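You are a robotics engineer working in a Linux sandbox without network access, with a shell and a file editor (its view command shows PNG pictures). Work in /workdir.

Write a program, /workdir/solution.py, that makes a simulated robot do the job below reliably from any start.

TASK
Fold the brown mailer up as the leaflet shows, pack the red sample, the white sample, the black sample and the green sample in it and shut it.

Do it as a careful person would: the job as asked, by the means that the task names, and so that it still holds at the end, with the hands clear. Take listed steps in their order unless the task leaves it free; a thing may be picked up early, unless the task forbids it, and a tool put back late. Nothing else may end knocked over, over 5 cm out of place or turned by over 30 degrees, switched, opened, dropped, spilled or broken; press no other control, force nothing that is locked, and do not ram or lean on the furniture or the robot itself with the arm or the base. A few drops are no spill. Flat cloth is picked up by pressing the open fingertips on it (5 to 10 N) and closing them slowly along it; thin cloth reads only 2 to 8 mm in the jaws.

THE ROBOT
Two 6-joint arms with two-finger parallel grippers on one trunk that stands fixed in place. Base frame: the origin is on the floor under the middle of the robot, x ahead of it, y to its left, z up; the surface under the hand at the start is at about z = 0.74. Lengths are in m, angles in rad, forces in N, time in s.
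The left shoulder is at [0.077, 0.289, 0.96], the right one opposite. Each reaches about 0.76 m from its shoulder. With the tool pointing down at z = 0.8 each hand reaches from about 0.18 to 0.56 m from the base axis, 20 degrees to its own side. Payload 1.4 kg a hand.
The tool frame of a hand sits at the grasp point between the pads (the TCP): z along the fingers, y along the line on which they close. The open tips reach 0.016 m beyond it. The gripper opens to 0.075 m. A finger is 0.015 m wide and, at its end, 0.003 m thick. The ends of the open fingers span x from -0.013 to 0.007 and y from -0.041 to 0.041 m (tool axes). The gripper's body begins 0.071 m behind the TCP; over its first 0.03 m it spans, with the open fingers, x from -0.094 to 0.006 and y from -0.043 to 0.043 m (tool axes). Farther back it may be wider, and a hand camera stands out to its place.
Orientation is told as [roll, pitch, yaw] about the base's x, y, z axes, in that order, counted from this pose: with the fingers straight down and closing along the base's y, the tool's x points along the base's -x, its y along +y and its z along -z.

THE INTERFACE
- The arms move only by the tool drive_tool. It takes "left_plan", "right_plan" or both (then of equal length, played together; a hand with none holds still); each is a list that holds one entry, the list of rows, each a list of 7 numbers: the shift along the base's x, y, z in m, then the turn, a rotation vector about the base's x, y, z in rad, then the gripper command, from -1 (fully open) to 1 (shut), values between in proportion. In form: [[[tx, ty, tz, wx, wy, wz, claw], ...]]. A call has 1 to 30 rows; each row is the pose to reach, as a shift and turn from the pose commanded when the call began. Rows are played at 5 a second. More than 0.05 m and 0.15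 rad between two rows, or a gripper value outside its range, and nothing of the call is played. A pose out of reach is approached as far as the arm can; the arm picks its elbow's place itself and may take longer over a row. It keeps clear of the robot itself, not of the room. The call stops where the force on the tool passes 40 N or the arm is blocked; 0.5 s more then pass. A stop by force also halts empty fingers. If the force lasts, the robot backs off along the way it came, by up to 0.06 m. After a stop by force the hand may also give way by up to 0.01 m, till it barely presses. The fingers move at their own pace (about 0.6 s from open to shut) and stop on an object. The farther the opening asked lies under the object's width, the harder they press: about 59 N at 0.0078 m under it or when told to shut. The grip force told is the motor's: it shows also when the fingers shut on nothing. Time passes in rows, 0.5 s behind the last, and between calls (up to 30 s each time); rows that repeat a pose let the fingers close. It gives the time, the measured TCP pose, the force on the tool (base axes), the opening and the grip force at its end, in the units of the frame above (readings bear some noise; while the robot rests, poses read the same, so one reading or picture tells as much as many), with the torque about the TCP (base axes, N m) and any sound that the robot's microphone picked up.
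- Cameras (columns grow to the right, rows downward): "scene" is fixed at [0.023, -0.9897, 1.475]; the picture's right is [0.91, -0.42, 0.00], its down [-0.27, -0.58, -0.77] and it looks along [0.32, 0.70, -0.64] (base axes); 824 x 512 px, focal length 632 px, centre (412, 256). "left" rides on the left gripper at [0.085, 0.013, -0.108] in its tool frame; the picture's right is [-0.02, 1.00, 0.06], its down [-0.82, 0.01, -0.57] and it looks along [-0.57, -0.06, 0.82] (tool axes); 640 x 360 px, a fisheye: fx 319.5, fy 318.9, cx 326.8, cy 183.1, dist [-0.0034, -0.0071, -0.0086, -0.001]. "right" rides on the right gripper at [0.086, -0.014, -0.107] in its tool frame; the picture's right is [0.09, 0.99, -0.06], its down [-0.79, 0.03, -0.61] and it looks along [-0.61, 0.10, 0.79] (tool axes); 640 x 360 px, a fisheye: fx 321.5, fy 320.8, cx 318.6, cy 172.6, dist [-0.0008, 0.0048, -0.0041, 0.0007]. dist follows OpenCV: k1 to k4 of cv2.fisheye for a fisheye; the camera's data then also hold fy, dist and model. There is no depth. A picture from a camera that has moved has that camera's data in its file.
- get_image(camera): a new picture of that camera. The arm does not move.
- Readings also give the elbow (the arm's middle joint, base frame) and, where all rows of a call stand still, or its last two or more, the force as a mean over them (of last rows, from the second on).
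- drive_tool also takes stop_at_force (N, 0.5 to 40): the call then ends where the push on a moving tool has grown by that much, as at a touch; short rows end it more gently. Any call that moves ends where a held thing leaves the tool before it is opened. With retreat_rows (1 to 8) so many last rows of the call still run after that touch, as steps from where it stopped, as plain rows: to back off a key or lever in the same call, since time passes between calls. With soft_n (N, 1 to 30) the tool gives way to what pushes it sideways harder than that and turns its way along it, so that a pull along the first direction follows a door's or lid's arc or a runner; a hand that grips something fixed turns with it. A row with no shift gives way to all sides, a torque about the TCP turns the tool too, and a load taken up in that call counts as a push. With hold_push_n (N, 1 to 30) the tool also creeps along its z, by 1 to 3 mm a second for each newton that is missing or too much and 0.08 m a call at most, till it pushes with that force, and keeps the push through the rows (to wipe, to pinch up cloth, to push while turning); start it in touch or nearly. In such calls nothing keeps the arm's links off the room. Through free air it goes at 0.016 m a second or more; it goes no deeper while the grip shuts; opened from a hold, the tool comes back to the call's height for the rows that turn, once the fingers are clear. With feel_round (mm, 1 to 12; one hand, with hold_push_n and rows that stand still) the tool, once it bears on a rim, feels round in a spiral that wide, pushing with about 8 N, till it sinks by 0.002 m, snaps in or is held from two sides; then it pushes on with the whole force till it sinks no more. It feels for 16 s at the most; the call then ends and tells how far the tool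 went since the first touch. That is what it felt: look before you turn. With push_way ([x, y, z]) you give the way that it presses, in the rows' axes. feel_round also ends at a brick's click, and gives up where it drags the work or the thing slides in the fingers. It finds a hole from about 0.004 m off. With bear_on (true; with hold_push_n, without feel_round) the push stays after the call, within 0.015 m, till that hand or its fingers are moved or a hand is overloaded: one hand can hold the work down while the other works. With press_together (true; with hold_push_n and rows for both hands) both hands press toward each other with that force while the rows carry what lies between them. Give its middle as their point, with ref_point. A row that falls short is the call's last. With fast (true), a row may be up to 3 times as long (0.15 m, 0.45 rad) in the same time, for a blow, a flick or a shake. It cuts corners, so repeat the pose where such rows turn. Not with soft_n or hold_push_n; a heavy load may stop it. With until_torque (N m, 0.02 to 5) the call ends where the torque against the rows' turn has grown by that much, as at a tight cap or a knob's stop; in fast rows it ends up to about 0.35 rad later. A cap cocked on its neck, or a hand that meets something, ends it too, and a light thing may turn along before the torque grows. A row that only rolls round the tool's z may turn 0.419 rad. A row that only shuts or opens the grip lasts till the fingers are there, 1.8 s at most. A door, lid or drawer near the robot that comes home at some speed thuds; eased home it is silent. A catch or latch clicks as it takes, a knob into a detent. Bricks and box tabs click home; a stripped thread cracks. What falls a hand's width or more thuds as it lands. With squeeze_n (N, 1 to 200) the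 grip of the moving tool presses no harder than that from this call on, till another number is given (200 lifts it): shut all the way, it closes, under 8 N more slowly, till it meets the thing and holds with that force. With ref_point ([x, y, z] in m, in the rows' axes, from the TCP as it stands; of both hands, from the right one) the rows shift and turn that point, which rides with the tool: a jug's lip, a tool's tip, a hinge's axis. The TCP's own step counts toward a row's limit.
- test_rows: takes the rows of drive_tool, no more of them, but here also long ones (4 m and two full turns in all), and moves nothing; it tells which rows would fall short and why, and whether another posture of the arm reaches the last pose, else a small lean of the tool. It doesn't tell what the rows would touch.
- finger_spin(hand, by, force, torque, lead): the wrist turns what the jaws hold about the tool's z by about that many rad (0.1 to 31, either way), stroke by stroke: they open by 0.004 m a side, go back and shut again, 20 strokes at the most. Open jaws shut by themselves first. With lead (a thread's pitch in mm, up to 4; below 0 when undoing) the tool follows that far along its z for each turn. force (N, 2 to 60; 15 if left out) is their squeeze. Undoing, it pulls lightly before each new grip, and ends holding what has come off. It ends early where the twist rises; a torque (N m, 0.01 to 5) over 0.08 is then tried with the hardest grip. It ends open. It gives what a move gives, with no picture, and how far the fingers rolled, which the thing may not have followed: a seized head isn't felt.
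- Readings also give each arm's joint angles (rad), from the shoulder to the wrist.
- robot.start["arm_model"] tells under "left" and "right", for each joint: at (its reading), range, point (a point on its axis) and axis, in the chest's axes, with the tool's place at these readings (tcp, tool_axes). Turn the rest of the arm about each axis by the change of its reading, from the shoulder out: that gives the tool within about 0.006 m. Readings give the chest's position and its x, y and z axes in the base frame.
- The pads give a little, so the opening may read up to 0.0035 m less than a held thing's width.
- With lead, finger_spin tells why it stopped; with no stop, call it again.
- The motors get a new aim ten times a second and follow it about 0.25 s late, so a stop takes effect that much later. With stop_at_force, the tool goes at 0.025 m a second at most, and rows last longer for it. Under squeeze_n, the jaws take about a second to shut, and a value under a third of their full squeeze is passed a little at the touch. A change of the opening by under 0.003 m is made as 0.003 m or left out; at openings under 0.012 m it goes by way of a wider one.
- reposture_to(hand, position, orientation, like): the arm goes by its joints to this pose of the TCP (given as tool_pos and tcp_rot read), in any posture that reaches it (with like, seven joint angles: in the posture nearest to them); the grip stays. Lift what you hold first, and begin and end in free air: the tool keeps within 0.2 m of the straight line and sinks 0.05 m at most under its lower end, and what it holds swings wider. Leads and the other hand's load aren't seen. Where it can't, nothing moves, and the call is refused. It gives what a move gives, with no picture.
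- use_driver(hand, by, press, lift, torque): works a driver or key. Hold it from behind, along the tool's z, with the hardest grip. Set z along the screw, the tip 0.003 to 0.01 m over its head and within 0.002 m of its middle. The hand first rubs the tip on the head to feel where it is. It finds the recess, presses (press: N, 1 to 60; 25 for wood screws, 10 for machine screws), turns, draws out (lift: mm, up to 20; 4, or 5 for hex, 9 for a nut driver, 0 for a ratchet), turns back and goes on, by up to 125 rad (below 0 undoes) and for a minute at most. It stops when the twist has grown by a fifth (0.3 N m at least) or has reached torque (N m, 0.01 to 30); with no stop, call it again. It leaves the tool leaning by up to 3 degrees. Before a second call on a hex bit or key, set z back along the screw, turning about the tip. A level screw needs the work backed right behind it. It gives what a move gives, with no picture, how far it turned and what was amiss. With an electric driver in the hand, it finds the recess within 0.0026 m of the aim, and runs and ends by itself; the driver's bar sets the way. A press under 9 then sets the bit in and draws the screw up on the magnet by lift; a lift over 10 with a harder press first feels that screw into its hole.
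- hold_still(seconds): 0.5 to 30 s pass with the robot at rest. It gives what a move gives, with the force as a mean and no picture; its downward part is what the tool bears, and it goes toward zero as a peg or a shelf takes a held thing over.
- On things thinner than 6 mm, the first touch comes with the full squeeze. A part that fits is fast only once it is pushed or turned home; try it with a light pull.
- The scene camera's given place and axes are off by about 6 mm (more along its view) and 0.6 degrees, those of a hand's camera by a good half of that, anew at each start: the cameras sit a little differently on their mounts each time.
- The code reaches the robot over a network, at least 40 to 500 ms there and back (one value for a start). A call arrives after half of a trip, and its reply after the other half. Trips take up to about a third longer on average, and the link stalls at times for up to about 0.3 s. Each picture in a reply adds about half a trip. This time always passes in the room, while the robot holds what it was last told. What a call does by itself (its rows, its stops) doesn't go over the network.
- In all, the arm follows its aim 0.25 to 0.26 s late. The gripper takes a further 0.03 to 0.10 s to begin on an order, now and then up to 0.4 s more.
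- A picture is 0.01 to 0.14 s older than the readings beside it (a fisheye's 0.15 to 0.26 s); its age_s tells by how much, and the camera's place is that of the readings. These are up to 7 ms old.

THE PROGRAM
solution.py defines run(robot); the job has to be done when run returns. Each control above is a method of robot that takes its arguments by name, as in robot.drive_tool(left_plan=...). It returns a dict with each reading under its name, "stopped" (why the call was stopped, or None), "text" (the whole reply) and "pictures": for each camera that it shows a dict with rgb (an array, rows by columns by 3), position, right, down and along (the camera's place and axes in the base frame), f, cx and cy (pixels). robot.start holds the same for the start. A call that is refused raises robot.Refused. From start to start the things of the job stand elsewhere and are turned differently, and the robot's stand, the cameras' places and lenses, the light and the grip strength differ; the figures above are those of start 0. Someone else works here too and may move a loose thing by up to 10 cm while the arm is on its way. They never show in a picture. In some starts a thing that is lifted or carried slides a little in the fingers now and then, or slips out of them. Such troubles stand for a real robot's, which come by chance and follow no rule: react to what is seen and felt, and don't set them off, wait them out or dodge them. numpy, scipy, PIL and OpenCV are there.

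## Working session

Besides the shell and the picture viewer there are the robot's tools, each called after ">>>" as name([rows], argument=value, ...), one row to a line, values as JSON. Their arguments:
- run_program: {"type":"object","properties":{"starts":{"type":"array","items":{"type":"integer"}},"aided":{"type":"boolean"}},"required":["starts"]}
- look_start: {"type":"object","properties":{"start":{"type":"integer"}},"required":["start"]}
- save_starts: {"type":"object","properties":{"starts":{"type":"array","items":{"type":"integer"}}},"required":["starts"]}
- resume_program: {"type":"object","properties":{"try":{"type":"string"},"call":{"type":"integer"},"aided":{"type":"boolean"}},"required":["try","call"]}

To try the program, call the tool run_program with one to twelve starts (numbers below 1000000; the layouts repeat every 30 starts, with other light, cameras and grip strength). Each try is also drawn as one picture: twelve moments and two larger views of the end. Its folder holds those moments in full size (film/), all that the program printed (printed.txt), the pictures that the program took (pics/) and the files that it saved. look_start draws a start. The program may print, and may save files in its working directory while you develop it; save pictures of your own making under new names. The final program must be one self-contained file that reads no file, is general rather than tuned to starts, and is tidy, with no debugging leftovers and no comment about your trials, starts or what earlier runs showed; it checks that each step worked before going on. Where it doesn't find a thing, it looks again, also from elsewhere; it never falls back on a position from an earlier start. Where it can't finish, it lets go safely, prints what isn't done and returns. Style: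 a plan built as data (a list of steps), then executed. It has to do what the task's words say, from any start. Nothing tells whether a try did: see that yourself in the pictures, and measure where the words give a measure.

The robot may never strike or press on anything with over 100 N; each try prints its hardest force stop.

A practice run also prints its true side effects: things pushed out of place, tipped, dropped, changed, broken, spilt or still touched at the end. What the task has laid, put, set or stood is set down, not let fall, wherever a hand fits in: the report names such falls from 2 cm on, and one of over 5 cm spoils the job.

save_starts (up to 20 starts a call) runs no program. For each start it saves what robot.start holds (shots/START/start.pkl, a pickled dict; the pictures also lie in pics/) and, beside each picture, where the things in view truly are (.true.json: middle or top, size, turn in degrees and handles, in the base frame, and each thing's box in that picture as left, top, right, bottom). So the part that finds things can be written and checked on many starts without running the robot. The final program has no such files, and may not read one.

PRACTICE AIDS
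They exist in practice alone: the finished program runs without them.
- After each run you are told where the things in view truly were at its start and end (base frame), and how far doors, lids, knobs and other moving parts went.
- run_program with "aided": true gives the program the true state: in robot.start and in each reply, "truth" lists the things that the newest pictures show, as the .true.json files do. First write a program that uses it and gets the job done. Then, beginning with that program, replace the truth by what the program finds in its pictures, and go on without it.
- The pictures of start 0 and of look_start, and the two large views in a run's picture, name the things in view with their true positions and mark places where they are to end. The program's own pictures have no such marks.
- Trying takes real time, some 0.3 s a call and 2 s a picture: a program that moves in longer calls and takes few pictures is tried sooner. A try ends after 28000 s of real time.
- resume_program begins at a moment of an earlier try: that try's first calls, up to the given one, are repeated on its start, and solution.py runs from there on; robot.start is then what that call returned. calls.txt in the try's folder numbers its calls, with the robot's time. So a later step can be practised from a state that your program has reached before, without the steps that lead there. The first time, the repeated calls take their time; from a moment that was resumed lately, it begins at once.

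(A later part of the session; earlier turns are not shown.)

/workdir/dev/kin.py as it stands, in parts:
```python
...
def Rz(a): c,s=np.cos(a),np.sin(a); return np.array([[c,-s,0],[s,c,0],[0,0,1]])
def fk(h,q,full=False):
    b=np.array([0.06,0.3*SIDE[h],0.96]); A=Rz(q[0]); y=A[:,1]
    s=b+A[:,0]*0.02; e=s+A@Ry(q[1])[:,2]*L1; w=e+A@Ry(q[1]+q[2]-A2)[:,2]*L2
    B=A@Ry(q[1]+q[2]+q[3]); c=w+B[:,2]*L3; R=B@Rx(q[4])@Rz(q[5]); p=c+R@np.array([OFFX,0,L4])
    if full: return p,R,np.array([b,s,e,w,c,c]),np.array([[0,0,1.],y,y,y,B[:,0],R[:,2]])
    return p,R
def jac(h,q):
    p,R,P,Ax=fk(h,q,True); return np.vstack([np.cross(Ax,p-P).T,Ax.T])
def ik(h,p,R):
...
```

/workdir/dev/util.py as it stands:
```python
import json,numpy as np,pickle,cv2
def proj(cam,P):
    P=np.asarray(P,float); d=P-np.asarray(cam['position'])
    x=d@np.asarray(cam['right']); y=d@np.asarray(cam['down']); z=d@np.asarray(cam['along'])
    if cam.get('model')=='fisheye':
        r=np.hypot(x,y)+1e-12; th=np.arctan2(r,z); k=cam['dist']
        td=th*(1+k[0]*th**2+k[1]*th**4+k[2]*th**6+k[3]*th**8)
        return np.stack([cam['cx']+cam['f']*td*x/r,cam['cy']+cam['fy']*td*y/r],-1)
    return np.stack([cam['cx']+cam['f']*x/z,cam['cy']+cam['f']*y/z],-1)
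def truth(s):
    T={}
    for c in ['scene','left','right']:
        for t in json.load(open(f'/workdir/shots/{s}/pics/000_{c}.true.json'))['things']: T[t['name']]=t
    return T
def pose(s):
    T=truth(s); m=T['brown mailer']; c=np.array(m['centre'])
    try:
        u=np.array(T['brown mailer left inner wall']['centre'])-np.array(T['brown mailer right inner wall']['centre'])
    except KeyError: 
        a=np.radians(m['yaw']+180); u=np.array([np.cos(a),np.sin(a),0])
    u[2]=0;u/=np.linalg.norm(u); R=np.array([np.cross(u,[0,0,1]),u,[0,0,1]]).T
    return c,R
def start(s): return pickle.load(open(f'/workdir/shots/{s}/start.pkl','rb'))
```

View /workdir/tmp/a.png

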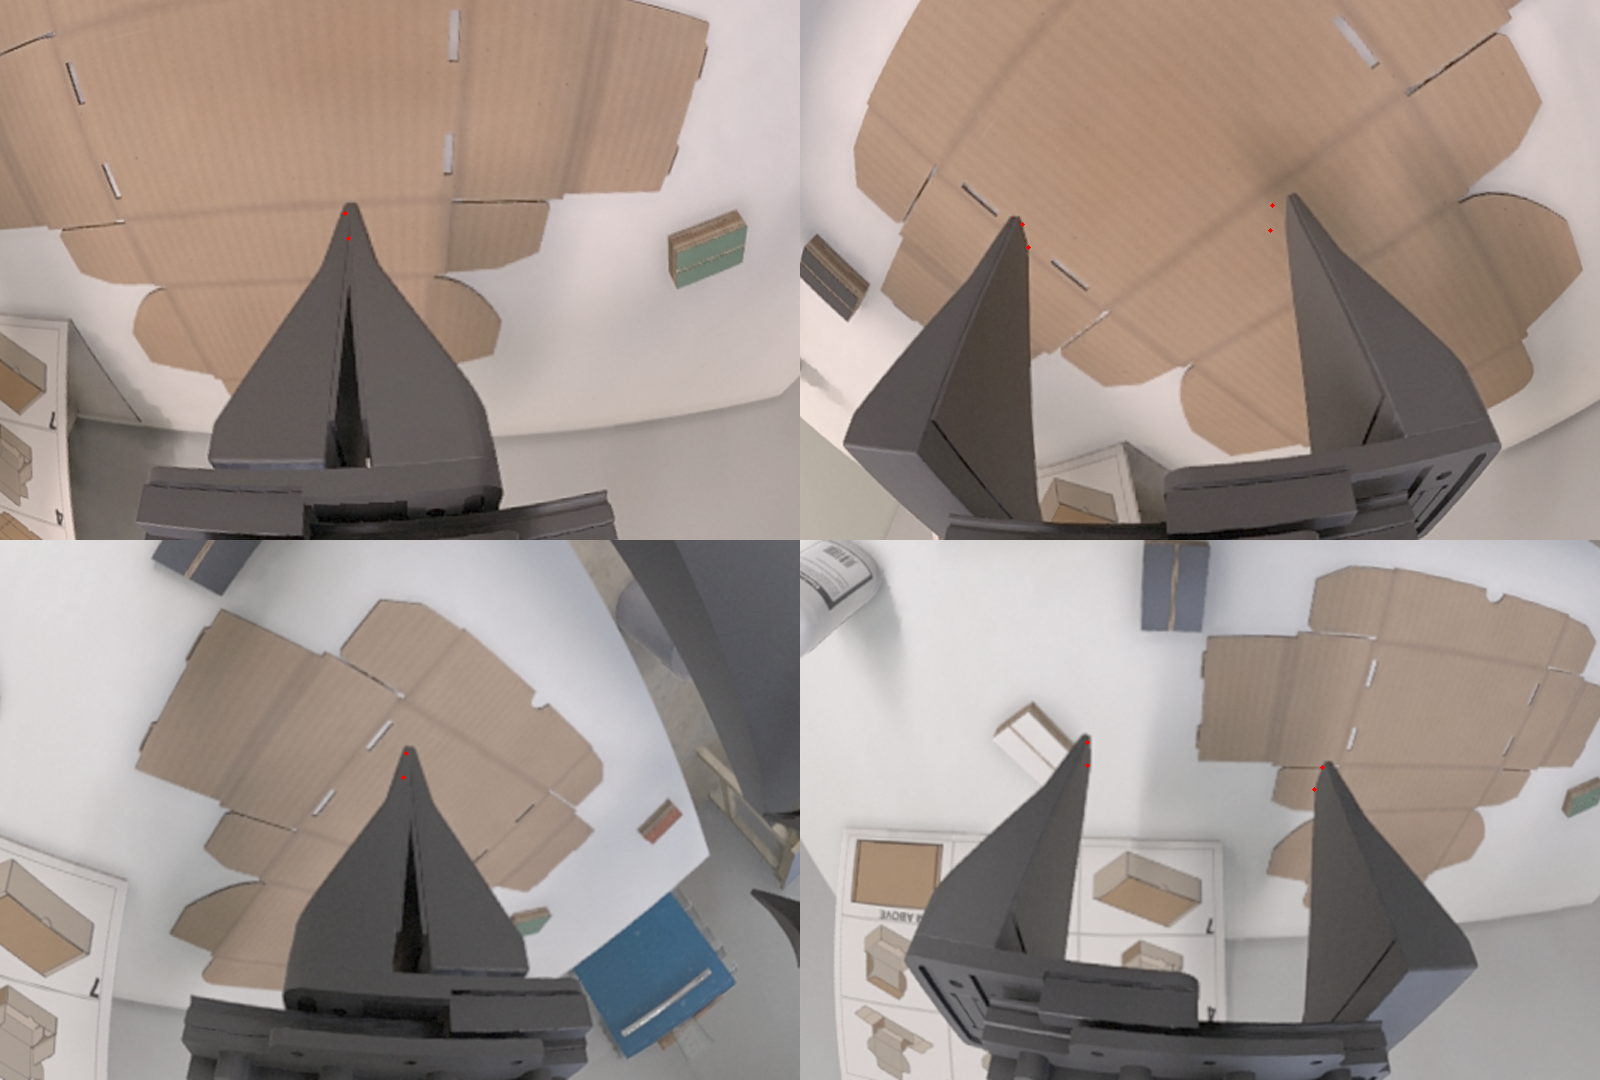

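```bash
cd /workdir; cat > dev/base1.py <<'E'
import pickle, time, cv2
R0=np.diag([-1.,1.,-1.])
np.set_printoptions(precision=1,suppress=True,linewidth=200)
def rv(v): return Rot.from_rotvec(np.asarray(v,float)).as_matrix()
def logR(R): return Rot.from_matrix(R).as_rotvec()
def rpy(r=0,p=0,y=0): return Rot.from_euler('xyz',[r,p,y],degrees=True).as_matrix()@R0
def claw(w): return float(np.clip(1-2*w/0.075,-1,1))
OUTF=open('out.txt','w')
def say(*a): print(*a,file=OUTF,flush=True)
DQ={'left':np.radians([-0.9,-1.2,2.3,-2.9,0.2,0.5]),'right':np.radians([0.3,0.5,-0.9,0.7,0.4,-3.5])}
SHORT={'front wall':'F','back wall':'B','lid':'LID','tuck flap':'TK','left lid wing':'LW','right lid wing':'RW'}
for s_ in ('left','right'):
    for a_,b_ in (('front ear','FE'),('back ear','BE'),('outer wall','O'),('wall top','T'),('inner wall','I')): SHORT[s_+' '+a_]=s_[0].upper()+b_
class Bot:
    def __init__(s,robot):
        s.r=robot; s.last=robot.start; s.log=[]; s.cmd={}; s.want={}
        for h in ('left','right'): s.sync(h)
        s.rec('start',robot.start); s.frame()
    def sync(s,h):
        g=s.cmd[h][2] if h in s.cmd else s.last[h+'_opening']
        s.cmd[h]=[*s.read(h),g]; s.want[h]=[*s.true(h),g]
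    def frame(s):
        T={t['name']:t for t in s.log[-1]['truth']}
        if 'brown mailer' in T:
            m=T['brown mailer']; s.c=np.array(m['centre']); s.M=Rz(np.radians(m['yaw']+90))
    def P(s,p,R,g=0,pt=(0,0,16)):
        R=s.M@R; return (s.c+s.M@np.array(p)/1000-R@np.array(pt)/1000,R,g/1000)
    def read(s,h): return np.array(s.last[h+'_tool_pos']),Rot.from_euler('xyz',s.last[h+'_tcp_rot']).as_matrix()@R0
    def true(s,h): return fk(h,ik(h,*s.read(h))[0]+DQ[h])
    def tocmd(s,h,p,R):
        q,m=ik(h,p,R); p2,R2=fk(h,q-DQ[h]); m2=ik(h,p2,R2)[1]
        if min(m,m2)<0: say('LIMIT',h,p*1000,np.degrees(q),m,m2)
        return p2,R2
    def rec(s,tag,o):
        d=dict(o); d['tag']=tag; d['cmd']={h:[np.copy(x) for x in v] for h,v in s.cmd.items()}; d['wall']=time.time(); s.log.append(d)
    def save(s): pickle.dump(s.log,open('log.pkl','wb'))
    def pic(s,*cams):
        for cam in cams:
            o=s.r.get_image(camera=cam); d=dict(s.last); d.update(o); s.rec('pic',d); say('  pic',cam,len(s.log)-1)
    def go(s,left=None,right=None,v=0.15,w=0.6,hold=0,tag='',**kw):
        W={h:(x if isinstance(x,list) else [x]) for h,x in (('left',left),('right',right)) if x is not None}
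        n=max(len(x) for x in W.values()); cur={h:s.want[h] for h in W}; rows={h:[] for h in W}
        for i in range(n):
            nxt={}
            for h in W:
                t=W[h][min(i,len(W[h])-1)]; nxt[h]=[np.array(t[k],float) if t[k] is not None else cur[h][k] for k in range(3)]
            m=max(1,*[int(np.ceil(max(np.linalg.norm(nxt[h][0]-cur[h][0])/(v/5),np.linalg.norm(logR(nxt[h][1]@cur[h][1].T))/(w/5))-1e-6)) for h in W])
            for h in W:
                a,b=cur[h],nxt[h]; d=logR(b[1]@a[1].T)
                rows[h]+=[[a[0]+(b[0]-a[0])*k/m,rv(d*k/m)@a[1],b[2]] for k in range(1,m+1)]
            cur=nxt
        for h in W: rows[h]+=[rows[h][-1]]*hold
        N=len(rows[h])
        for i in range(0,N,30):
            C={h:[[*s.tocmd(h,p,R),g] for p,R,g in rows[h][i:i+30]] for h in W}
            plans={h+'_plan':[[[*map(float,p-s.cmd[h][0]),*map(float,logR(R@s.cmd[h][1].T)),claw(g)] for p,R,g in C[h]]] for h in W}
            o=s.r.drive_tool(**plans,**kw); s.last=o
            for h in W: s.cmd[h]=C[h][-1]; s.want[h]=rows[h][i:i+30][-1]
            s.rec('go '+tag,o)
            notes=[l for l in o['text'].split('\n') if not l.startswith(('left_','right_','chest','time')) and 'joints allow' not in l]
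            if notes: say('   NOTE',notes)
            if o['stopped'] or 'out of reach' in o['text']:
                say('   STOPPED',tag,o['stopped'])
                for h in W: s.sync(h)
                break
        for h in W: s.show(h,tag)
        return o
    def ang(s):
        T={t['name']:t for t in s.log[-1]['truth']}; m=T.get('brown mailer',{})
        return ' '.join('%s%.0f'%(SHORT[k[13:]],t['now']) for k,t in sorted(T.items()) if 'now' in t and abs(t['now'])>0.4)+' |%s %s %s'%(m.get('centre'),m.get('yaw'),m.get('tilt'))
    def show(s,h,tag=''):
        p,R=s.read(h); pt,Rt=s.true(h)
        say(len(s.log)-1,tag,h[0],'tip',s.M.T@(pt+Rt[:,2]*.016-s.c)*1000,'err',(p-s.cmd[h][0])*1000,'F',np.array(s.last[h+'_ft_force']),'op %.1f'%(s.last[h+'_opening']*1000),s.ang())
def run(robot):
    b=Bot(robot)
    try: main(b)
    finally: b.save()
E
cat > dev/e2.py <<'E'
def main(b):
    P=b.P
    RL=rpy(0,0,-20); RR=rpy(40,0,0); g=30; pt=(0,-g/2,16)
    b.go(left=P((0,20,40),RL),right=P((0,-248,40),RR,g,pt))
    for z in (10,5,2,0,-2,-5,-10): b.go(left=P((0,20,z),RL),hold=2,tag='z%d'%z)
    for z in (10,5,2,0,-2): b.go(right=P((0,-248,z),RR,g,pt),hold=2,tag='z%d'%z)
    b.pic('right','scene')
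    for y in (-238,-233,-228,-223,-218): b.go(right=P((0,y,-1),RR,g,pt),hold=2,tag='y%d'%y)
    b.pic('right')
    for y,z in ((-218,3),(-217,7),(-216,12),(-214,20),(-208,30),(-200,40)): b.go(right=P((0,y,z),RR,g,pt),hold=2,tag='y%d z%d'%(y,z))
    b.pic('right','scene')
    def arc(a,r=105): a=np.radians(a); return P((0,-103-r*np.cos(a),r*np.sin(a)),RR,g,pt)
    for a in (30,45,30,20,10,5): b.go(right=arc(a),tag='a%d'%a)
    b.pic('right','scene')
E
cat dev/kin.py dev/base1.py dev/e2.py > solution.py
```

```text
(no output)
```

>>> run_program(starts=[8], aided=true)

```text
start 8: the program ran to its end; ended at 36 s after 37 calls; force stops 0; side effects: sample box is still touched; picture: runs/004_start8/film.png
truly, at the start (base frame, m): brown mailer middle [0.391, -0.007, 0.748], turned -92.0 degrees; red sample middle [0.28, 0.346, 0.756], turned 0.0 degrees; brown mailer inside top [0.395, -0.007, 0.75], turned -92.0 degrees; white sample middle [0.41, -0.377, 0.756], turned -148.0 degrees; black sample middle [0.283, -0.264, 0.756], turned 177.0 degrees; green sample middle [0.507, 0.285, 0.756], turned -67.0 degrees; brown mailer left front ear middle [0.302, 0.125, 0.748], turned to -0.0 degrees (shut 90.0, open 0.0); brown mailer right front ear middle [0.293, -0.132, 0.748], turned to -0.0 degrees (shut 90.0, open 0.0); brown mailer right outer wall middle [0.387, -0.142, 0.748], turned to 0.0 degrees (shut 90.0, open 0.0); brown mailer right wall top middle [0.386, -0.176, 0.748], turned to 0.0 degrees (shut 90.0, open 0.0); brown mailer left outer wall middle [0.396, 0.128, 0.748], turned to 0.0 degrees (shut 90.0, open 0.0); brown mailer left wall top middle [0.397, 0.163, 0.748], turned to 0.0 degrees (shut 90.0, open 0.0); brown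 mailer right inner wall middle [0.385, -0.211, 0.748], turned to 0.0 degrees (shut 90.0, open 0.0); brown mailer left inner wall middle [0.398, 0.197, 0.748], turned to 0.0 degrees (shut 90.0, open 0.0); brown mailer front wall middle [0.296, -0.003, 0.748], turned to 0.0 degrees (shut 90.0, open 0.0); brown mailer right back ear middle [0.481, -0.138, 0.748], turned to 0.0 degrees (shut 90.0, open 0.0)
truly, at the end (base frame, m): brown mailer middle [0.393, 0.004, 0.748], turned -93.0 degrees; red sample middle [0.28, 0.346, 0.756], turned 0.0 degrees; brown mailer inside top [0.397, 0.004, 0.75], turned -93.0 degrees; white sample middle [0.41, -0.377, 0.756], turned -148.0 degrees; black sample middle [0.283, -0.264, 0.756], turned 177.0 degrees; green sample middle [0.507, 0.285, 0.756], turned -67.0 degrees; brown mailer right inner wall middle [0.383, -0.2, 0.748], turned to -0.0 degrees (shut 90.0, open 0.0); brown mailer right wall top middle [0.384, -0.166, 0.748], turned to -0.0 degrees (shut 90.0, open 0.0); brown mailer right outer wall middle [0.386, -0.131, 0.748], turned to 0.0 degrees (shut 90.0, open 0.0); brown mailer back wall middle [0.488, -0.001, 0.748], turned to -0.0 degrees (shut 90.0, open 0.0); brown mailer front wall middle [0.297, 0.008, 0.748], turned to 0.0 degrees (shut 90.0, open 0.0); brown mailer left outer wall middle [0.399, 0.139, 0.748], turned to -0.0 degrees (shut 90.0, open 0.0); brown mailer right back ear middle [0.48, -0.129, 0.748], turned to 0.0 degrees (shut 90.0, open 0.0); brown mailer right front ear middle [0.292, -0.12, 0.748], turned to 0.0 degrees (shut 90.0, open 0.0); brown mailer left back ear middle [0.493, 0.128, 0.748], turned to 0.0 degrees (shut 90.0, open 0.0); brown mailer left front ear middle [0.305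, 0.137, 0.748], turned to 0.0 degrees (shut 90.0, open 0.0)
truly, parts that move: brown mailer left front ear turns from 90 (shut) to 0 (open) degrees: -0 at the start, -0 to -0 on the way, 0 at the end; brown mailer right front ear turns from 90 (shut) to 0 (open) degrees: -0 at the start, -0 to -0 on the way, 0 at the end; brown mailer right outer wall turns from 90 (shut) to 0 (open) degrees: 0 at the start, 0 to 0 on the way, 0 at the end; brown mailer right wall top turns from 90 (shut) to 0 (open) degrees: 0 at the start, 0 to 0 on the way, -0 at the end; brown mailer left outer wall turns from 90 (shut) to 0 (open) degrees: 0 at the start, 0 to 0 on the way, -0 at the end; brown mailer left wall top turns from 90 (shut) to 0 (open) degrees: 0 at the start, 0 to 0 on the way, -0 at the end; brown mailer right inner wall turns from 90 (shut) to 0 (open) degrees: 0 at the start, 0 to 0 on the way, -0 at the end; brown mailer left inner wall turns from 90 (shut) to 0 (open) degrees: 0 at the start, 0 to 0 on the way, 0 at the end
```

```bash
cd /workdir; cat $(ls -d runs/*/ | tail -1)out.txt
```

```text
1  l tip [-1.1 22.9 42.9] err [-1.   3.   2.9] F [-4.9  4.1  0.7] op 0.0  |[0.391, -0.007, 0.748] -92.0 0
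1  r tip [  -2.9 -237.2   47.4] err [-2.9 -0.5 -2.2] F [-4.   1.3  1. ] op 30.3  |[0.391, -0.007, 0.748] -92.0 0
2 z10 l tip [-0.5 21.6 12.6] err [-0.4  1.6  2.7] F [-1.3  0.7  0.2] op 0.0  |[0.391, -0.007, 0.748] -92.0 0
3 z5 l tip [-0.2 21.9  7.5] err [-0.1  1.9  2.5] F [-0.9  0.8 -0.5] op 0.0  |[0.391, -0.007, 0.748] -92.0 0
4 z2 l tip [-0.2 21.8  4.9] err [-0.1  1.8  2.9] F [-1.4  1.2  0.9] op 0.0  |[0.391, -0.007, 0.748] -92.0 0
5 z0 l tip [-0.5 21.4  3.2] err [-0.4  1.4  3.2] F [-2.1  1.6  2.1] op 0.0  |[0.391, -0.007, 0.748] -92.0 0
6 z-2 l tip [-0.5 21.4  3.1] err [-0.4  1.4  5.2] F [-0.4  0.4  1.5] op 0.0  |[0.391, -0.007, 0.748] -92.0 0
7 z-5 l tip [-0.5 21.3  3. ] err [-0.4  1.3  8.1] F [-0.1  0.1  3.9] op 0.0  |[0.391, -0.007, 0.748] -92.0 0
8 z-10 l tip [-0.6 21.1  2.8] err [-0.6  1.1 12.9] F [-1.6  1.   3.3] op 0.0  |[0.391, -0.007, 0.748] -92.0 0
9 z10 r tip [   0.1 -236.8   18.6] err [ 0.2 -0.2 -1. ] F [-0.9 -1.2  2. ] op 30.3  |[0.391, -0.007, 0.748] -92.0 0
10 z5 r tip [  -0.3 -237.1   13.8] err [-0.2 -0.5 -0.8] F [ 0.5 -0.3  0.6] op 30.3  |[0.391, -0.007, 0.748] -92.0 0
11 z2 r tip [   0.1 -236.9   11.3] err [ 0.2 -0.3 -0.3] F [-0.1  0.4  0.5] op 30.3  |[0.391, -0.007, 0.748] -92.0 0
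12 z0 r tip [  -0.5 -237.     9.8] err [-0.4 -0.4  0.2] F [0.1 0.7 0.6] op 30.3  |[0.391, -0.007, 0.748] -92.0 0
13 z-2 r tip [  -0.3 -237.3    9.5] err [-0.2 -0.7  1.8] F [-1.4 -0.7  2.5] op 30.3  |[0.391, -0.007, 0.748] -92.0 0
  pic right 14
  pic scene 15
16 y-238 r tip [   0.7 -233.9    9.9] err [ 0.4 -7.3  1.3] F [-0.1 -3.2  2.7] op 30.3  |[0.391, -0.007, 0.748] -92.0 0
17 y-233 r tip [   1.7 -228.5    9.9] err [ 1.5 -6.9  1.3] F [ 0.9 -1.1  1.7] op 30.3  |[0.392, -0.007, 0.748] -92.0 0
18 y-228 r tip [   2.8 -222.6    9.7] err [ 2.5 -5.9  1.2] F [ 1.1 -1.8  0.7] op 30.3  |[0.392, -0.007, 0.748] -92.0 0
19 y-223 r tip [   2.3 -216.4    9.9] err [ 2.1 -4.8  1.3] F [ 1.  -1.5  1. ] op 30.3  |[0.392, 0.0, 0.748] -92.0 0
20 y-218 r tip [   2.3 -214.     9.8] err [ 2.  -7.4  1.3] F [ 0.2 -1.5  1.9] op 30.3  |[0.392, 0.002, 0.748] -93.0 0
  pic right 21
22 y-218 z3 r tip [   1.5 -213.1   10.1] err [ 1.3 -6.5 -2.4] F [ 0.2 -1.1  0.3] op 30.4  |[0.392, 0.003, 0.748] -93.0 0
23 y-217 z7 r tip [  -0.3 -212.    11.1] err [-0.5 -6.2 -5.4] F [-0.1 -1.7 -0.5] op 30.4  |[0.392, 0.004, 0.748] -93.0 0
24 y-216 z12 r tip [  -0.3 -208.2   15.9] err [-0.3 -3.5 -5.6] F [-0.1  0.2 -0.4] op 30.3  |[0.392, 0.004, 0.748] -93.0 0
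25 y-214 z20 r tip [  -0.2 -205.5   23.8] err [-0.3 -2.7 -5.7] F [ 0.6  1.1 -0.5] op 30.3  |[0.392, 0.004, 0.748] -93.0 0
26 y-208 z30 r tip [   0.7 -198.5   34.7] err [ 0.7 -1.8 -4.8] F [ 1.1 -0.1 -0.2] op 30.3  |[0.392, 0.004, 0.748] -93.0 0
27 y-200 z40 r tip [   0.1 -191.2   44. ] err [ 0.1 -2.4 -5.5] F [ 0.2  0.8 -0.3] op 30.3  |[0.392, 0.004, 0.748] -93.0 0
  pic right 28
  pic scene 29
30 a30 r tip [  -0.2 -185.3   55.9] err [-0.2 -2.6 -6.1] F [ 1.1 -1.5 -1.5] op 30.3  |[0.392, 0.004, 0.748] -93.0 0
31 a45 r tip [   0.2 -167.7   78.8] err [ 0.2 -1.7 -5. ] F [ 0.4 -0.9 -1.6] op 30.3  |[0.392, 0.004, 0.748] -93.0 0
32 a30 r tip [   2.3 -182.4   61.7] err [ 2.3  0.1 -0.4] F [0.2 0.6 0.9] op 30.3  |[0.392, 0.004, 0.748] -93.0 0
33 a20 r tip [   0.6 -191.    44.5] err [ 0.6 -0.7 -1. ] F [-1.3  0.8  0.4] op 30.3  |[0.393, 0.004, 0.748] -93.0 0
34 a10 r tip [   0.3 -195.5   27.7] err [ 0.4 -0.5 -0.1] F [0.2 0.1 0.8] op 30.3  |[0.393, 0.004, 0.748] -93.0 0
35 a5 r tip [  -0.1 -195.9   18.5] err [-0.   0.3 -0.2] F [-0.5 -0.1  1.2] op 30.3  |[0.393, 0.004, 0.748] -93.0 0
  pic right 36
  pic scene 37
```

```bash
cd /workdir; cat > dev/mont.py <<'E'
import sys,glob,pickle,cv2,numpy as np
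# usage: mont.py [run prefix|-] [cols] [idx...]
a=sys.argv[1:]; run=sorted(glob.glob('/workdir/runs/%s*/'%('' if not a or a[0]=='-' else a[0])))[-1]
cols=int(a[1]) if len(a)>1 else 2; idx=[int(x) for x in a[2:]]
L=pickle.load(open(run+'log.pkl','rb')); ims=[]
for i,d in enumerate(L):
    if (idx and i not in idx) or (not idx and i==0): continue
    for h,c in d['pictures'].items():
        im=c['rgb'][...,::-1]
        if h=='scene':
            dd=np.array([0.38,0,0.82])-c['position']; z=dd@c['along']; u=int(np.clip(c['cx']+c['f']*(dd@c['right'])/z-213,0,824-427)); v=int(np.clip(c['cy']+c['f']*(dd@c['down'])/z-100,0,512-240))
            im=cv2.resize(im[v:v+240,u:u+427],(640,360),interpolation=cv2.INTER_CUBIC)
        im=np.ascontiguousarray(((im/255.)**.75*255).astype(np.uint8)); cv2.putText(im,'%d %s'%(i,h),(5,20),0,.6,(0,255,255),2); ims.append(im)
while len(ims)%cols: ims.append(ims[0]*0)
M=np.vstack([np.hstack(ims[i:i+cols]) for i in range(0,len(ims),cols)])
if M.shape[1]>1500: M=cv2.resize(M,None,fx=1500/M.shape[1],fy=1500/M.shape[1],interpolation=cv2.INTER_AREA)
cv2.imwrite('/workdir/tmp/a.png',M)
E
python3 dev/mont.py - 2 14 15 21 28; cat > tmp/kp.py <<'E'
import sys; sys.path.insert(0,'dev')
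from util import *; from kin import *
import glob
np.set_printoptions(precision=2,suppress=True,linewidth=200)
R0=np.diag([-1.,1,-1])
L=pickle.load(open(sorted(glob.glob('runs/*/'))[-1]+'log.pkl','rb'))
print([round(L[i]['wall']-L[i-1]['wall'],1) for i in range(1,len(L))])
for h in ('left','right'):
    E=[];T=[]
    for d in L[1:]:
        if d['tag'].startswith('pic'): continue
        q=ik(h,np.array(d[h+'_tool_pos']),Rot.from_euler('xyz',d[h+'_tcp_rot']).as_matrix()@R0)[0]; qc=ik(h,*d['cmd'][h][:2])[0]
        E.append(q-qc); T.append(jac(h,q).T@np.r_[d[h+'_ft_force'],d[h+'_moment']])
    E=np.array(E);T=np.array(T)
    for j in range(6): c=np.polyfit(E[:,j],T[:,j],1); print(h,j,c,np.corrcoef(E[:,j],T[:,j])[0,1].round(2),np.degrees([E[:,j].min(),E[:,j].max()]),T[:,j].min().round(2),T[:,j].max().round(2))
print([d['left_tool_pos'] for d in L[16:26]])
E
python3 tmp/kp.py
```

```text
[1.1, 0.7, 0.6, 0.7, 1.8, 2.3, 2.5, 2.4, 2.0, 2.1, 2.1, 2.5, 2.4, 1.0, 0.7, 2.4, 2.0, 2.0, 2.4, 2.4, 0.9, 2.4, 2.1, 1.6, 1.6, 1.6, 2.1, 0.8, 0.7, 1.3, 1.2, 1.2, 1.3, 1.2, 1.2, 0.9, 0.7]
left 0 [-85.35   0.34] -0.32 [0.09 0.38] -0.32 0.83
left 1 [77.35  0.68] 0.65 [-1.5  -0.38] -2.75 0.66
left 2 [60.56  0.06] 0.71 [-0.57  1.14] -1.27 1.77
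left 3 [-8.78  0.65] -0.38 [-0.18  2.04] 0.13 1.54
left 4 [12.78  0.01] 0.57 [-0.33  0.36] -0.21 0.15
left 5 [6.85 0.04] 0.09 [-0.22 -0.1 ] -0.05 0.08
right 0 [39.57  0.02] 0.71 [-1.08  0.24] -1.04 0.58
right 1 [22.61 -0.2 ] 0.44 [-0.27  0.89] -0.83 0.37
right 2 [34.5   0.05] 0.71 [-0.92  0.67] -0.61 1.36
right 3 [-3.89  0.07] -0.17 [-0.59  1.22] -0.38 0.88
right 4 [16.03 -0.12] 0.51 [0.24 1.01] -0.15 0.4
right 5 [9.07 0.03] 0.63 [-0.68  0.28] -0.17 0.11
[[0.3937, 0.0212, 0.7681], [0.3937, 0.0212, 0.768], [0.3938, 0.0211, 0.768], [0.3943, 0.0213, 0.7685], [0.3946, 0.0215, 0.7685], [0.3946, 0.0215, 0.7685], [0.3948, 0.0215, 0.7685], [0.3948, 0.0216, 0.7685], [0.3949, 0.0216, 0.7685], [0.3949, 0.0216, 0.7685]]
```

View /workdir/tmp/a.png

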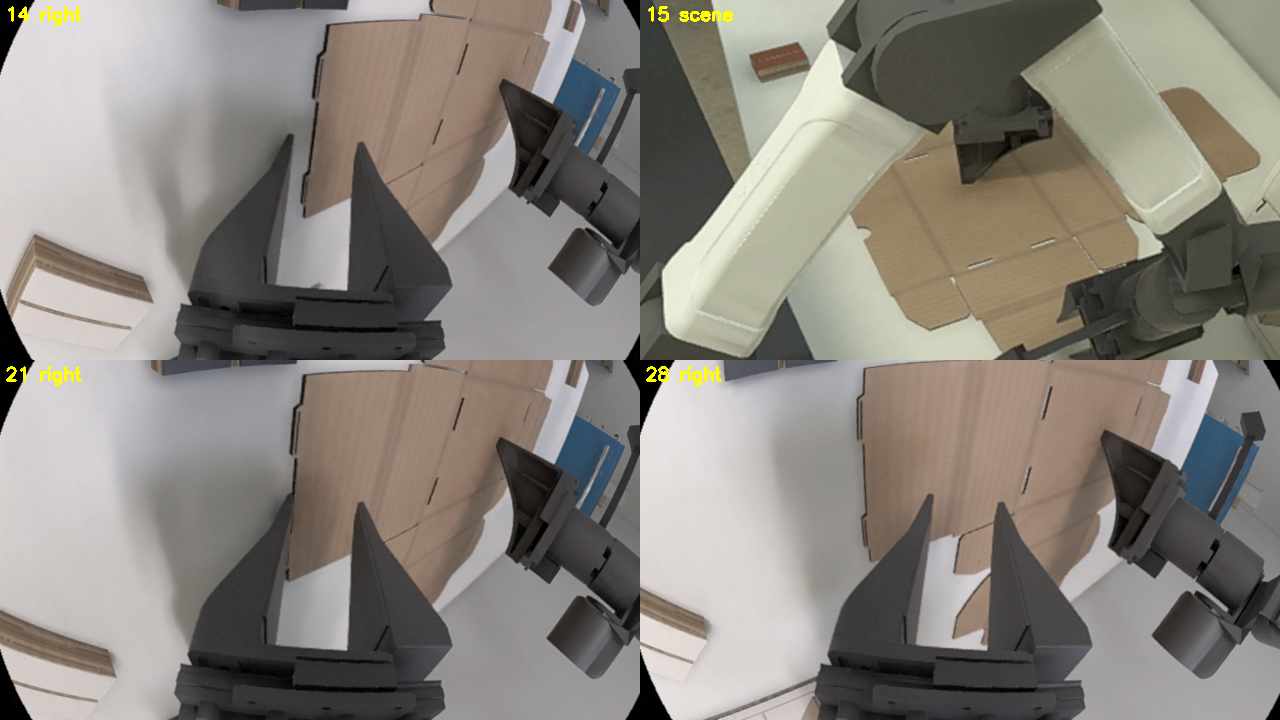

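```bash
cd /workdir; cat > dev/e2.py <<'E'
def main(b):
    P=b.P
    RL=rpy(0,0,-20); RR=rpy(40,0,0); g=30; pt=(0,-g/2,16)
    b.go(left=P((0,20,40),RL),right=P((0,-248,40),RR,g,pt))
    b.go(right=P((0,-248,5),RR,g,pt),hold=2)
    b.go(left=P((0,20,5),RL),hold=2); b.pic('right')
    for z in (-10,-20,-30,-40): b.go(left=P((0,20,z),RL),hold=2,tag='z%d'%z)
    b.pic('right')
    for y in (-245,-228,-218,-208): b.go(right=P((0,y,-1),RR,g,pt),hold=2,tag='y%d'%y)
    b.pic('right')
    for y,z in ((-208,5),(-208,12),(-208,20),(-205,30),(-200,40)): b.go(right=P((0,y,z),RR,g,pt),hold=2,tag='y%d z%d'%(y,z))
    b.pic('right')
    def arc(a,r=105): a=np.radians(a); return P((0,-103-r*np.cos(a),r*np.sin(a)),RR,g,pt)
    for a in (30,10,2,45,30,20,10,2): b.go(right=arc(a),tag='a%d'%a)
    b.pic('right','scene')
E
cat dev/kin.py dev/base1.py dev/e2.py > solution.py
```

```text
(no output)
```

>>> run_program(starts=[8], aided=true)

```text
start 8: the program ran to its end; ended at 28 s after 30 calls; force stops 0; side effects: sample box is still touched; picture: runs/005_start8/film.png
truly, at the start (base frame, m): brown mailer middle [0.391, -0.007, 0.748], turned -92.0 degrees; red sample middle [0.28, 0.346, 0.756], turned 0.0 degrees; brown mailer inside top [0.395, -0.007, 0.75], turned -92.0 degrees; white sample middle [0.41, -0.377, 0.756], turned -148.0 degrees; black sample middle [0.283, -0.264, 0.756], turned 177.0 degrees; green sample middle [0.507, 0.285, 0.756], turned -67.0 degrees; brown mailer left front ear middle [0.302, 0.125, 0.748], turned to -0.0 degrees (shut 90.0, open 0.0); brown mailer right front ear middle [0.293, -0.132, 0.748], turned to -0.0 degrees (shut 90.0, open 0.0); brown mailer right outer wall middle [0.387, -0.142, 0.748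], turned to 0.0 degrees (shut 90.0, open 0.0); brown mailer right wall top middle [0.386, -0.176, 0.748], turned to 0.0 degrees (shut 90.0, open 0.0); brown mailer left outer wall middle [0.396, 0.128, 0.748], turned to 0.0 degrees (shut 90.0, open 0.0); brown mailer left wall top middle [0.397, 0.163, 0.748], turned to 0.0 degrees (shut 90.0, open 0.0); brown mailer right inner wall middle [0.385, -0.211, 0.748], turned to 0.0 degrees (shut 90.0, open 0.0); brown mailer left inner wall middle [0.398, 0.197, 0.748], turned to 0.0 degrees (shut 90.0, open 0.0); brown mailer front wall middle [0.296, -0.003, 0.748], turned to 0.0 degrees (shut 90.0, open 0.0); brown mailer right back ear middle [0.481, -0.138, 0.748], turned to 0.0 degrees (shut 90.0, open 0.0)
truly, at the end (base frame, m): brown mailer middle [0.392, -0.004, 0.748], turned -92.0 degrees; red sample middle [0.28, 0.346, 0.756], turned 0.0 degrees; brown mailer inside top [0.396, -0.005, 0.75], turned -92.0 degrees; white sample middle [0.41, -0.377, 0.756], turned -148.0 degrees; black sample middle [0.283, -0.264, 0.756], turned 177.0 degrees; green sample middle [0.507, 0.285, 0.756], turned -67.0 degrees; brown mailer right inner wall middle [0.385, -0.208, 0.749], turned to -0.3 degrees (shut 90.0, open 0.0); brown mailer right wall top middle [0.386, -0.174, 0.749], turned to -0.4 degrees (shut 90.0, open 0.0); brown mailer right outer wall middle [0.387, -0.139, 0.749], turned to 0.4 degrees (shut 90.0, open 0.0); brown mailer back wall middle [0.488, -0.008, 0.748], turned to 0.0 degrees (shut 90.0, open 0.0); brown mailer front wall middle [0.297, -0.001, 0.748], turned to 0.0 degrees (shut 90.0, open 0.0); brown mailer left outer wall middle [0.397, 0.131, 0.748], turned to 0.0 degrees (shut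 90.0, open 0.0); brown mailer right front ear middle [0.294, -0.13, 0.748], turned to 0.0 degrees (shut 90.0, open 0.0); brown mailer right back ear middle [0.482, -0.136, 0.748], turned to 0.0 degrees (shut 90.0, open 0.0); brown mailer left back ear middle [0.491, 0.121, 0.748], turned to 0.0 degrees (shut 90.0, open 0.0); brown mailer left front ear middle [0.302, 0.127, 0.748], turned to 0.0 degrees (shut 90.0, open 0.0)
truly, parts that move: brown mailer left front ear turns from 90 (shut) to 0 (open) degrees: -0 at the start, -0 to -0 on the way, 0 at the end; brown mailer right front ear turns from 90 (shut) to 0 (open) degrees: -0 at the start, -0 to -0 on the way, 0 at the end; brown mailer right outer wall turns from 90 (shut) to 0 (open) degrees: 0 at the start, 0 to 2 on the way, 0.4 at the end; brown mailer right wall top turns from 90 (shut) to 0 (open) degrees: 0 at the start, -0.4 to 5.5 on the way, -0.4 at the end; brown mailer left outer wall turns from 90 (shut) to 0 (open) degrees: 0 at the start, 0 to 0 on the way, 0 at the end; brown mailer left wall top turns from 90 (shut) to 0 (open) degrees: 0 at the start, 0 to 0 on the way, -0 at the end; brown mailer right inner wall turns from 90 (shut) to 0 (open) degrees: 0 at the start, -0.3 to 5.3 on the way, -0.3 at the end; brown mailer left inner wall turns from 90 (shut) to 0 (open) degrees: 0 at the start, 0 to 0 on the way, 0 at the end
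```

```bash
cd /workdir; cat $(ls -d runs/*/ | tail -1)out.txt; python3 tmp/kp.py | sed -n 2,13p; python3 dev/mont.py
```

```text
1  l tip [-0.7 21.8 43.9] err [-0.6  1.9  3.9] F [-3.5  3.   0.7] op 0.0  |[0.391, -0.007, 0.748] -92.0 0
1  r tip [  -3.3 -236.7   47.6] err [-3.4 -0.  -2. ] F [-3.7  1.3  1.1] op 30.3  |[0.391, -0.007, 0.748] -92.0 0
2  r tip [  -1.7 -236.2   13.6] err [-1.7  0.5 -1. ] F [-1.9  0.5  0.5] op 30.3  |[0.391, -0.007, 0.748] -92.0 0
3  l tip [ 1.7 20.4  9.8] err [1.7 0.5 4.8] F [ 0.1  0.  -0.4] op 0.0  |[0.391, -0.007, 0.748] -92.0 0
  pic right 4
5 z-10 l tip [ 2.2 19.4  3.1] err [ 2.1 -0.5 13.1] F [-0.2  0.1  4.4] op 0.0  |[0.391, -0.007, 0.748] -92.0 0
6 z-20 l tip [ 1.9 19.3  2.8] err [ 1.8 -0.6 22.9] F [0.8 1.8 9.3] op 0.0  |[0.391, -0.007, 0.748] -92.0 0
7 z-30 l tip [ 1.7 19.3  2.8] err [ 1.6 -0.6 33. ] F [-0.1  1.2 11.9] op 0.0  |[0.391, -0.007, 0.748] -92.0 0
8 z-40 l tip [ 1.7 19.4  2.4] err [ 1.6 -0.5 42.7] F [-1.6  2.  15. ] op 0.0  |[0.391, -0.007, 0.748] -92.0 0
  pic right 9
10 y-245 r tip [  -0.4 -235.2    9.9] err [-0.5 -1.6  1.2] F [-0.3 -3.   3.7] op 30.3  |[0.391, -0.007, 0.748] -92.0 0
11 y-228 r tip [   2.5 -222.5    9.6] err [ 2.2 -5.8  1.1] F [ 0.7 -1.7  0.6] op 30.4  |[0.391, -0.007, 0.748] -92.0 0
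12 y-218 r tip [   2.9 -221.2    9.5] err [  2.1 -14.4   1. ] F [ 0.6 -7.5  5.3] op 30.4  |[0.391, -0.007, 0.748] -92.0 0
13 y-208 r tip [   3.3 -218.     8.9] err [  2.3 -20.6   0.6] F [ 0.4 -8.8  4.8] op 30.6  |[0.392, -0.004, 0.748] -92.0 0
  pic right 14
15 y-208 z5 r tip [   3.4 -218.     9.3] err [  2.4 -20.6  -4.9] F [ 1.2 -8.2  2.6] op 30.8  |[0.392, -0.004, 0.748] -92.0 0
16 y-208 z12 r tip [   2.9 -217.8   10.2] err [  1.9 -20.2 -11. ] F [ 1.  -5.8  0.7] op 30.8  |[0.392, -0.004, 0.748] -92.0 0
17 y-208 z20 r tip [   2.7 -217.7   16.9] err [  1.7 -20.1 -12.2] F [ 0.5 -4.7 -0.8] op 30.8 RI1 RO2 RT1 |[0.392, -0.004, 0.748] -92.0 0
18 y-205 z30 r tip [   2.8 -215.7   26.5] err [  1.7 -21.  -12.5] F [-0.6 -6.   0.8] op 30.8 RI5 RO2 RT6 |[0.392, -0.004, 0.748] -92.0 0
19 y-200 z40 r tip [  -0.4 -191.8   44.2] err [-0.6 -2.9 -5.2] F [ 0.3 -0.3 -0.8] op 30.3  |[0.392, -0.004, 0.748] -92.0 0
  pic right 20
21 a30 r tip [  -1.5 -185.4   56.5] err [-1.5 -2.7 -5.5] F [ 0.6 -0.1 -1.1] op 30.3  |[0.392, -0.004, 0.748] -92.0 0
22 a10 r tip [   0.7 -196.1   28. ] err [ 0.7 -1.   0.3] F [0.5 0.2 0.2] op 30.3  |[0.392, -0.004, 0.748] -92.0 0
23 a2 r tip [   0.6 -198.3   13. ] err [ 0.5 -1.6 -0.2] F [-2.7  0.7  0.9] op 30.3  |[0.392, -0.004, 0.748] -92.0 0
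24 a45 r tip [  -1.7 -168.1   80. ] err [-1.7 -2.  -3.8] F [-0.1 -0.8 -1.6] op 30.3  |[0.392, -0.004, 0.748] -92.0 0
25 a30 r tip [   1.9 -182.    63.8] err [1.8 0.5 1.7] F [-0.3  2.3  2.4] op 30.3  |[0.392, -0.004, 0.748] -92.0 0
26 a20 r tip [   0.4 -190.    45.9] err [0.4 0.3 0.4] F [ 0.7 -0.3  1.3] op 30.3  |[0.392, -0.004, 0.748] -92.0 0
27 a10 r tip [   0.8 -194.5   28.1] err [0.9 0.5 0.3] F [ 0.  -0.4  1.1] op 30.3  |[0.392, -0.004, 0.748] -92.0 0
28 a2 r tip [   0.8 -196.3   13.4] err [0.8 0.2 0.2] F [-0.6  0.1  1.1] op 30.3  |[0.392, -0.004, 0.748] -92.0 0
  pic right 29
  pic scene 30
left 0 [-201.41    1.08] -0.44 [0.16 0.29] -0.12 0.88
left 1 [79.54  0.6 ] 0.94 [-4.72 -0.49] -7.25 0.41
left 2 [96.64  0.03] 0.88 [-1.26  0.59] -2.95 1.24
left 3 [10.26  0.29] 0.78 [0.03 5.56] -0.03 1.64
left 4 [0.11 0.02] 0.0 [0.1  0.36] -0.14 0.18
left 5 [11.28  0.02] 0.25 [-0.02  0.16] -0.04 0.13
right 0 [66.76 -0.03] 0.96 [-2.18  0.28] -2.83 0.72
right 1 [44.66 -0.16] 0.48 [-1.07  0.53] -1.91 0.44
right 2 [56.83 -0.27] 0.67 [-0.36  1.09] -1.3 1.27
right 3 [-6.08  0.07] -0.22 [-0.89  1.46] -0.26 0.86
right 4 [13.58 -0.12] 0.9 [0.1  4.69] -0.53 0.94
right 5 [11.19  0.04] 0.89 [-1.53  0.36] -0.24 0.23
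```

View /workdir/tmp/a.png

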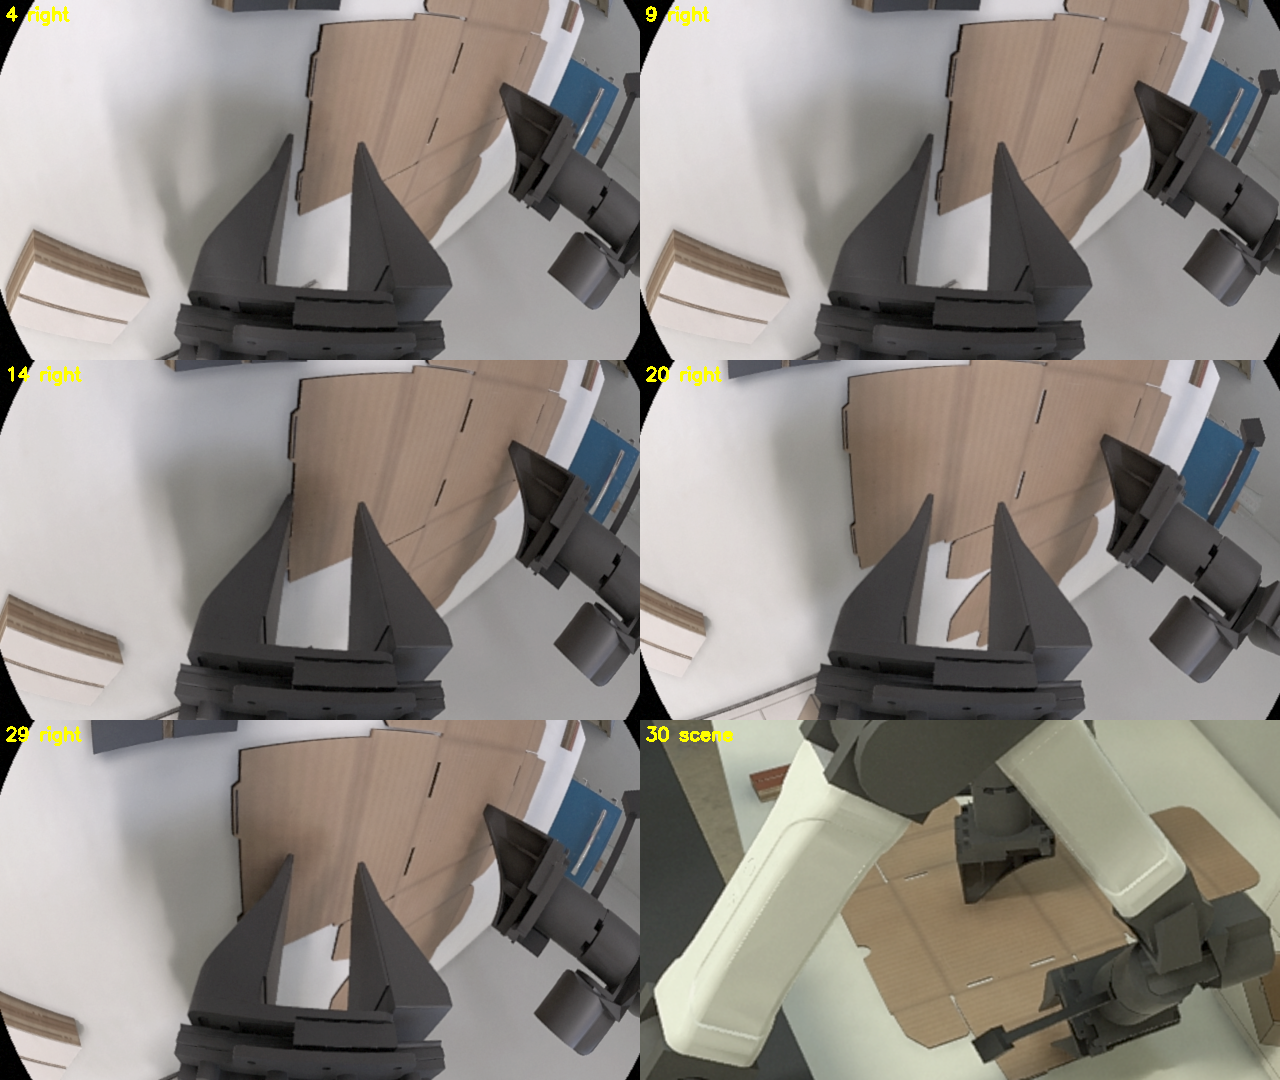

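```bash
cd /workdir; python3 - <<'E'
s=open('dev/base1.py').read()
s=s.replace("s.want[h]=[*s.true(h),g]","s.want[h]=[*s.true(h),g,np.zeros(3)]")
s=s.replace("def P(s,p,R,g=0,pt=(0,0,16)):","def P(s,p,R,g=0,pt=(0,0,16),F=(0,0,0)):").replace("R,g/1000)","R,g/1000,s.M@np.array(F,float))")
s=s.replace("def tocmd(s,h,p,R):\n        q,m=ik(h,p,R); p2,R2=fk(h,q-DQ[h])","def tocmd(s,h,p,R,F):\n        q,m=ik(h,p,R); p2,R2=fk(h,q-DQ[h]+jac(h,q).T@np.r_[F,np.cross(R[:,2]*.016,F)]/[80,80,80,10,10,10])")
s=s.replace("for k in range(3)]","for k in range(4)]").replace("@a[1],b[2]] for k","@a[1],b[2],a[3]+(b[3]-a[3])*k/m] for k").replace("[[*s.tocmd(h,p,R),g] for p,R,g in rows","[[*s.tocmd(h,p,R,F),g] for p,R,g,F in rows")
s=s.replace("max(np.linalg.norm(nxt[h][0]-cur[h][0])/(v/5),","max(np.linalg.norm(nxt[h][3]-cur[h][3])/4,np.linalg.norm(nxt[h][0]-cur[h][0])/(v/5),")
open('dev/base1.py','w').write(s)
E
cat > dev/e2.py <<'E'
def main(b):
    P=b.P
    RL=rpy(0,0,-20); RR=rpy(5,0,0); g=70; pt=(0,-g/2,16)
    b.go(left=P((0,40,40),RL),right=P((0,-245,40),RR,g,pt))
    b.go(left=[P((0,40,2),RL),P((0,40,2),RL,F=(0,0,-18))],right=[P((0,-245,0),RR,g,pt),P((0,-245,-1.5),RR,g,pt,F=(0,0,-1))],hold=2)
    b.go(right=[P((0,-233,-1.5),RR,g,pt,F=(0,0,-1)),P((0,-233,-1.5),RR,g,pt,F=(0,6,-1))],hold=2)
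    b.pic('right')
    def arc(a,r=65,F=5,y0=168,R=RR): a=np.radians(a); return P((0,-y0-r*np.cos(a),r*np.sin(a)-1.5),R,g,pt,F=(0,F*np.cos(a),-F*np.sin(a)))
    for a in (15,30,45): b.go(right=[arc(a-10),arc(a-5),arc(a)],tag='a%d'%a)
    b.pic('right')
    b.go(right=arc(45,90,0),tag='release',hold=2)
    b.go(right=arc(0,90,0),tag='down',hold=2)
    b.pic('right')
    R2=rpy(50,0,0)
    b.go(right=[arc(2,90,0,R=R2),arc(2,45,0,R=R2)],tag='under'); b.pic('right')
    for a in (10,20,30,45,60):
        b.go(right=[arc(x,105,0,103,R2) for x in np.linspace(5,a,4)],tag='A%d'%a)
        b.go(right=[arc(x,105,0,103,R2) for x in np.linspace(a,2,4)],tag='back')
    b.pic('right','scene')
E
cat dev/kin.py dev/base1.py dev/e2.py > solution.py
```

```text
(no output)
```

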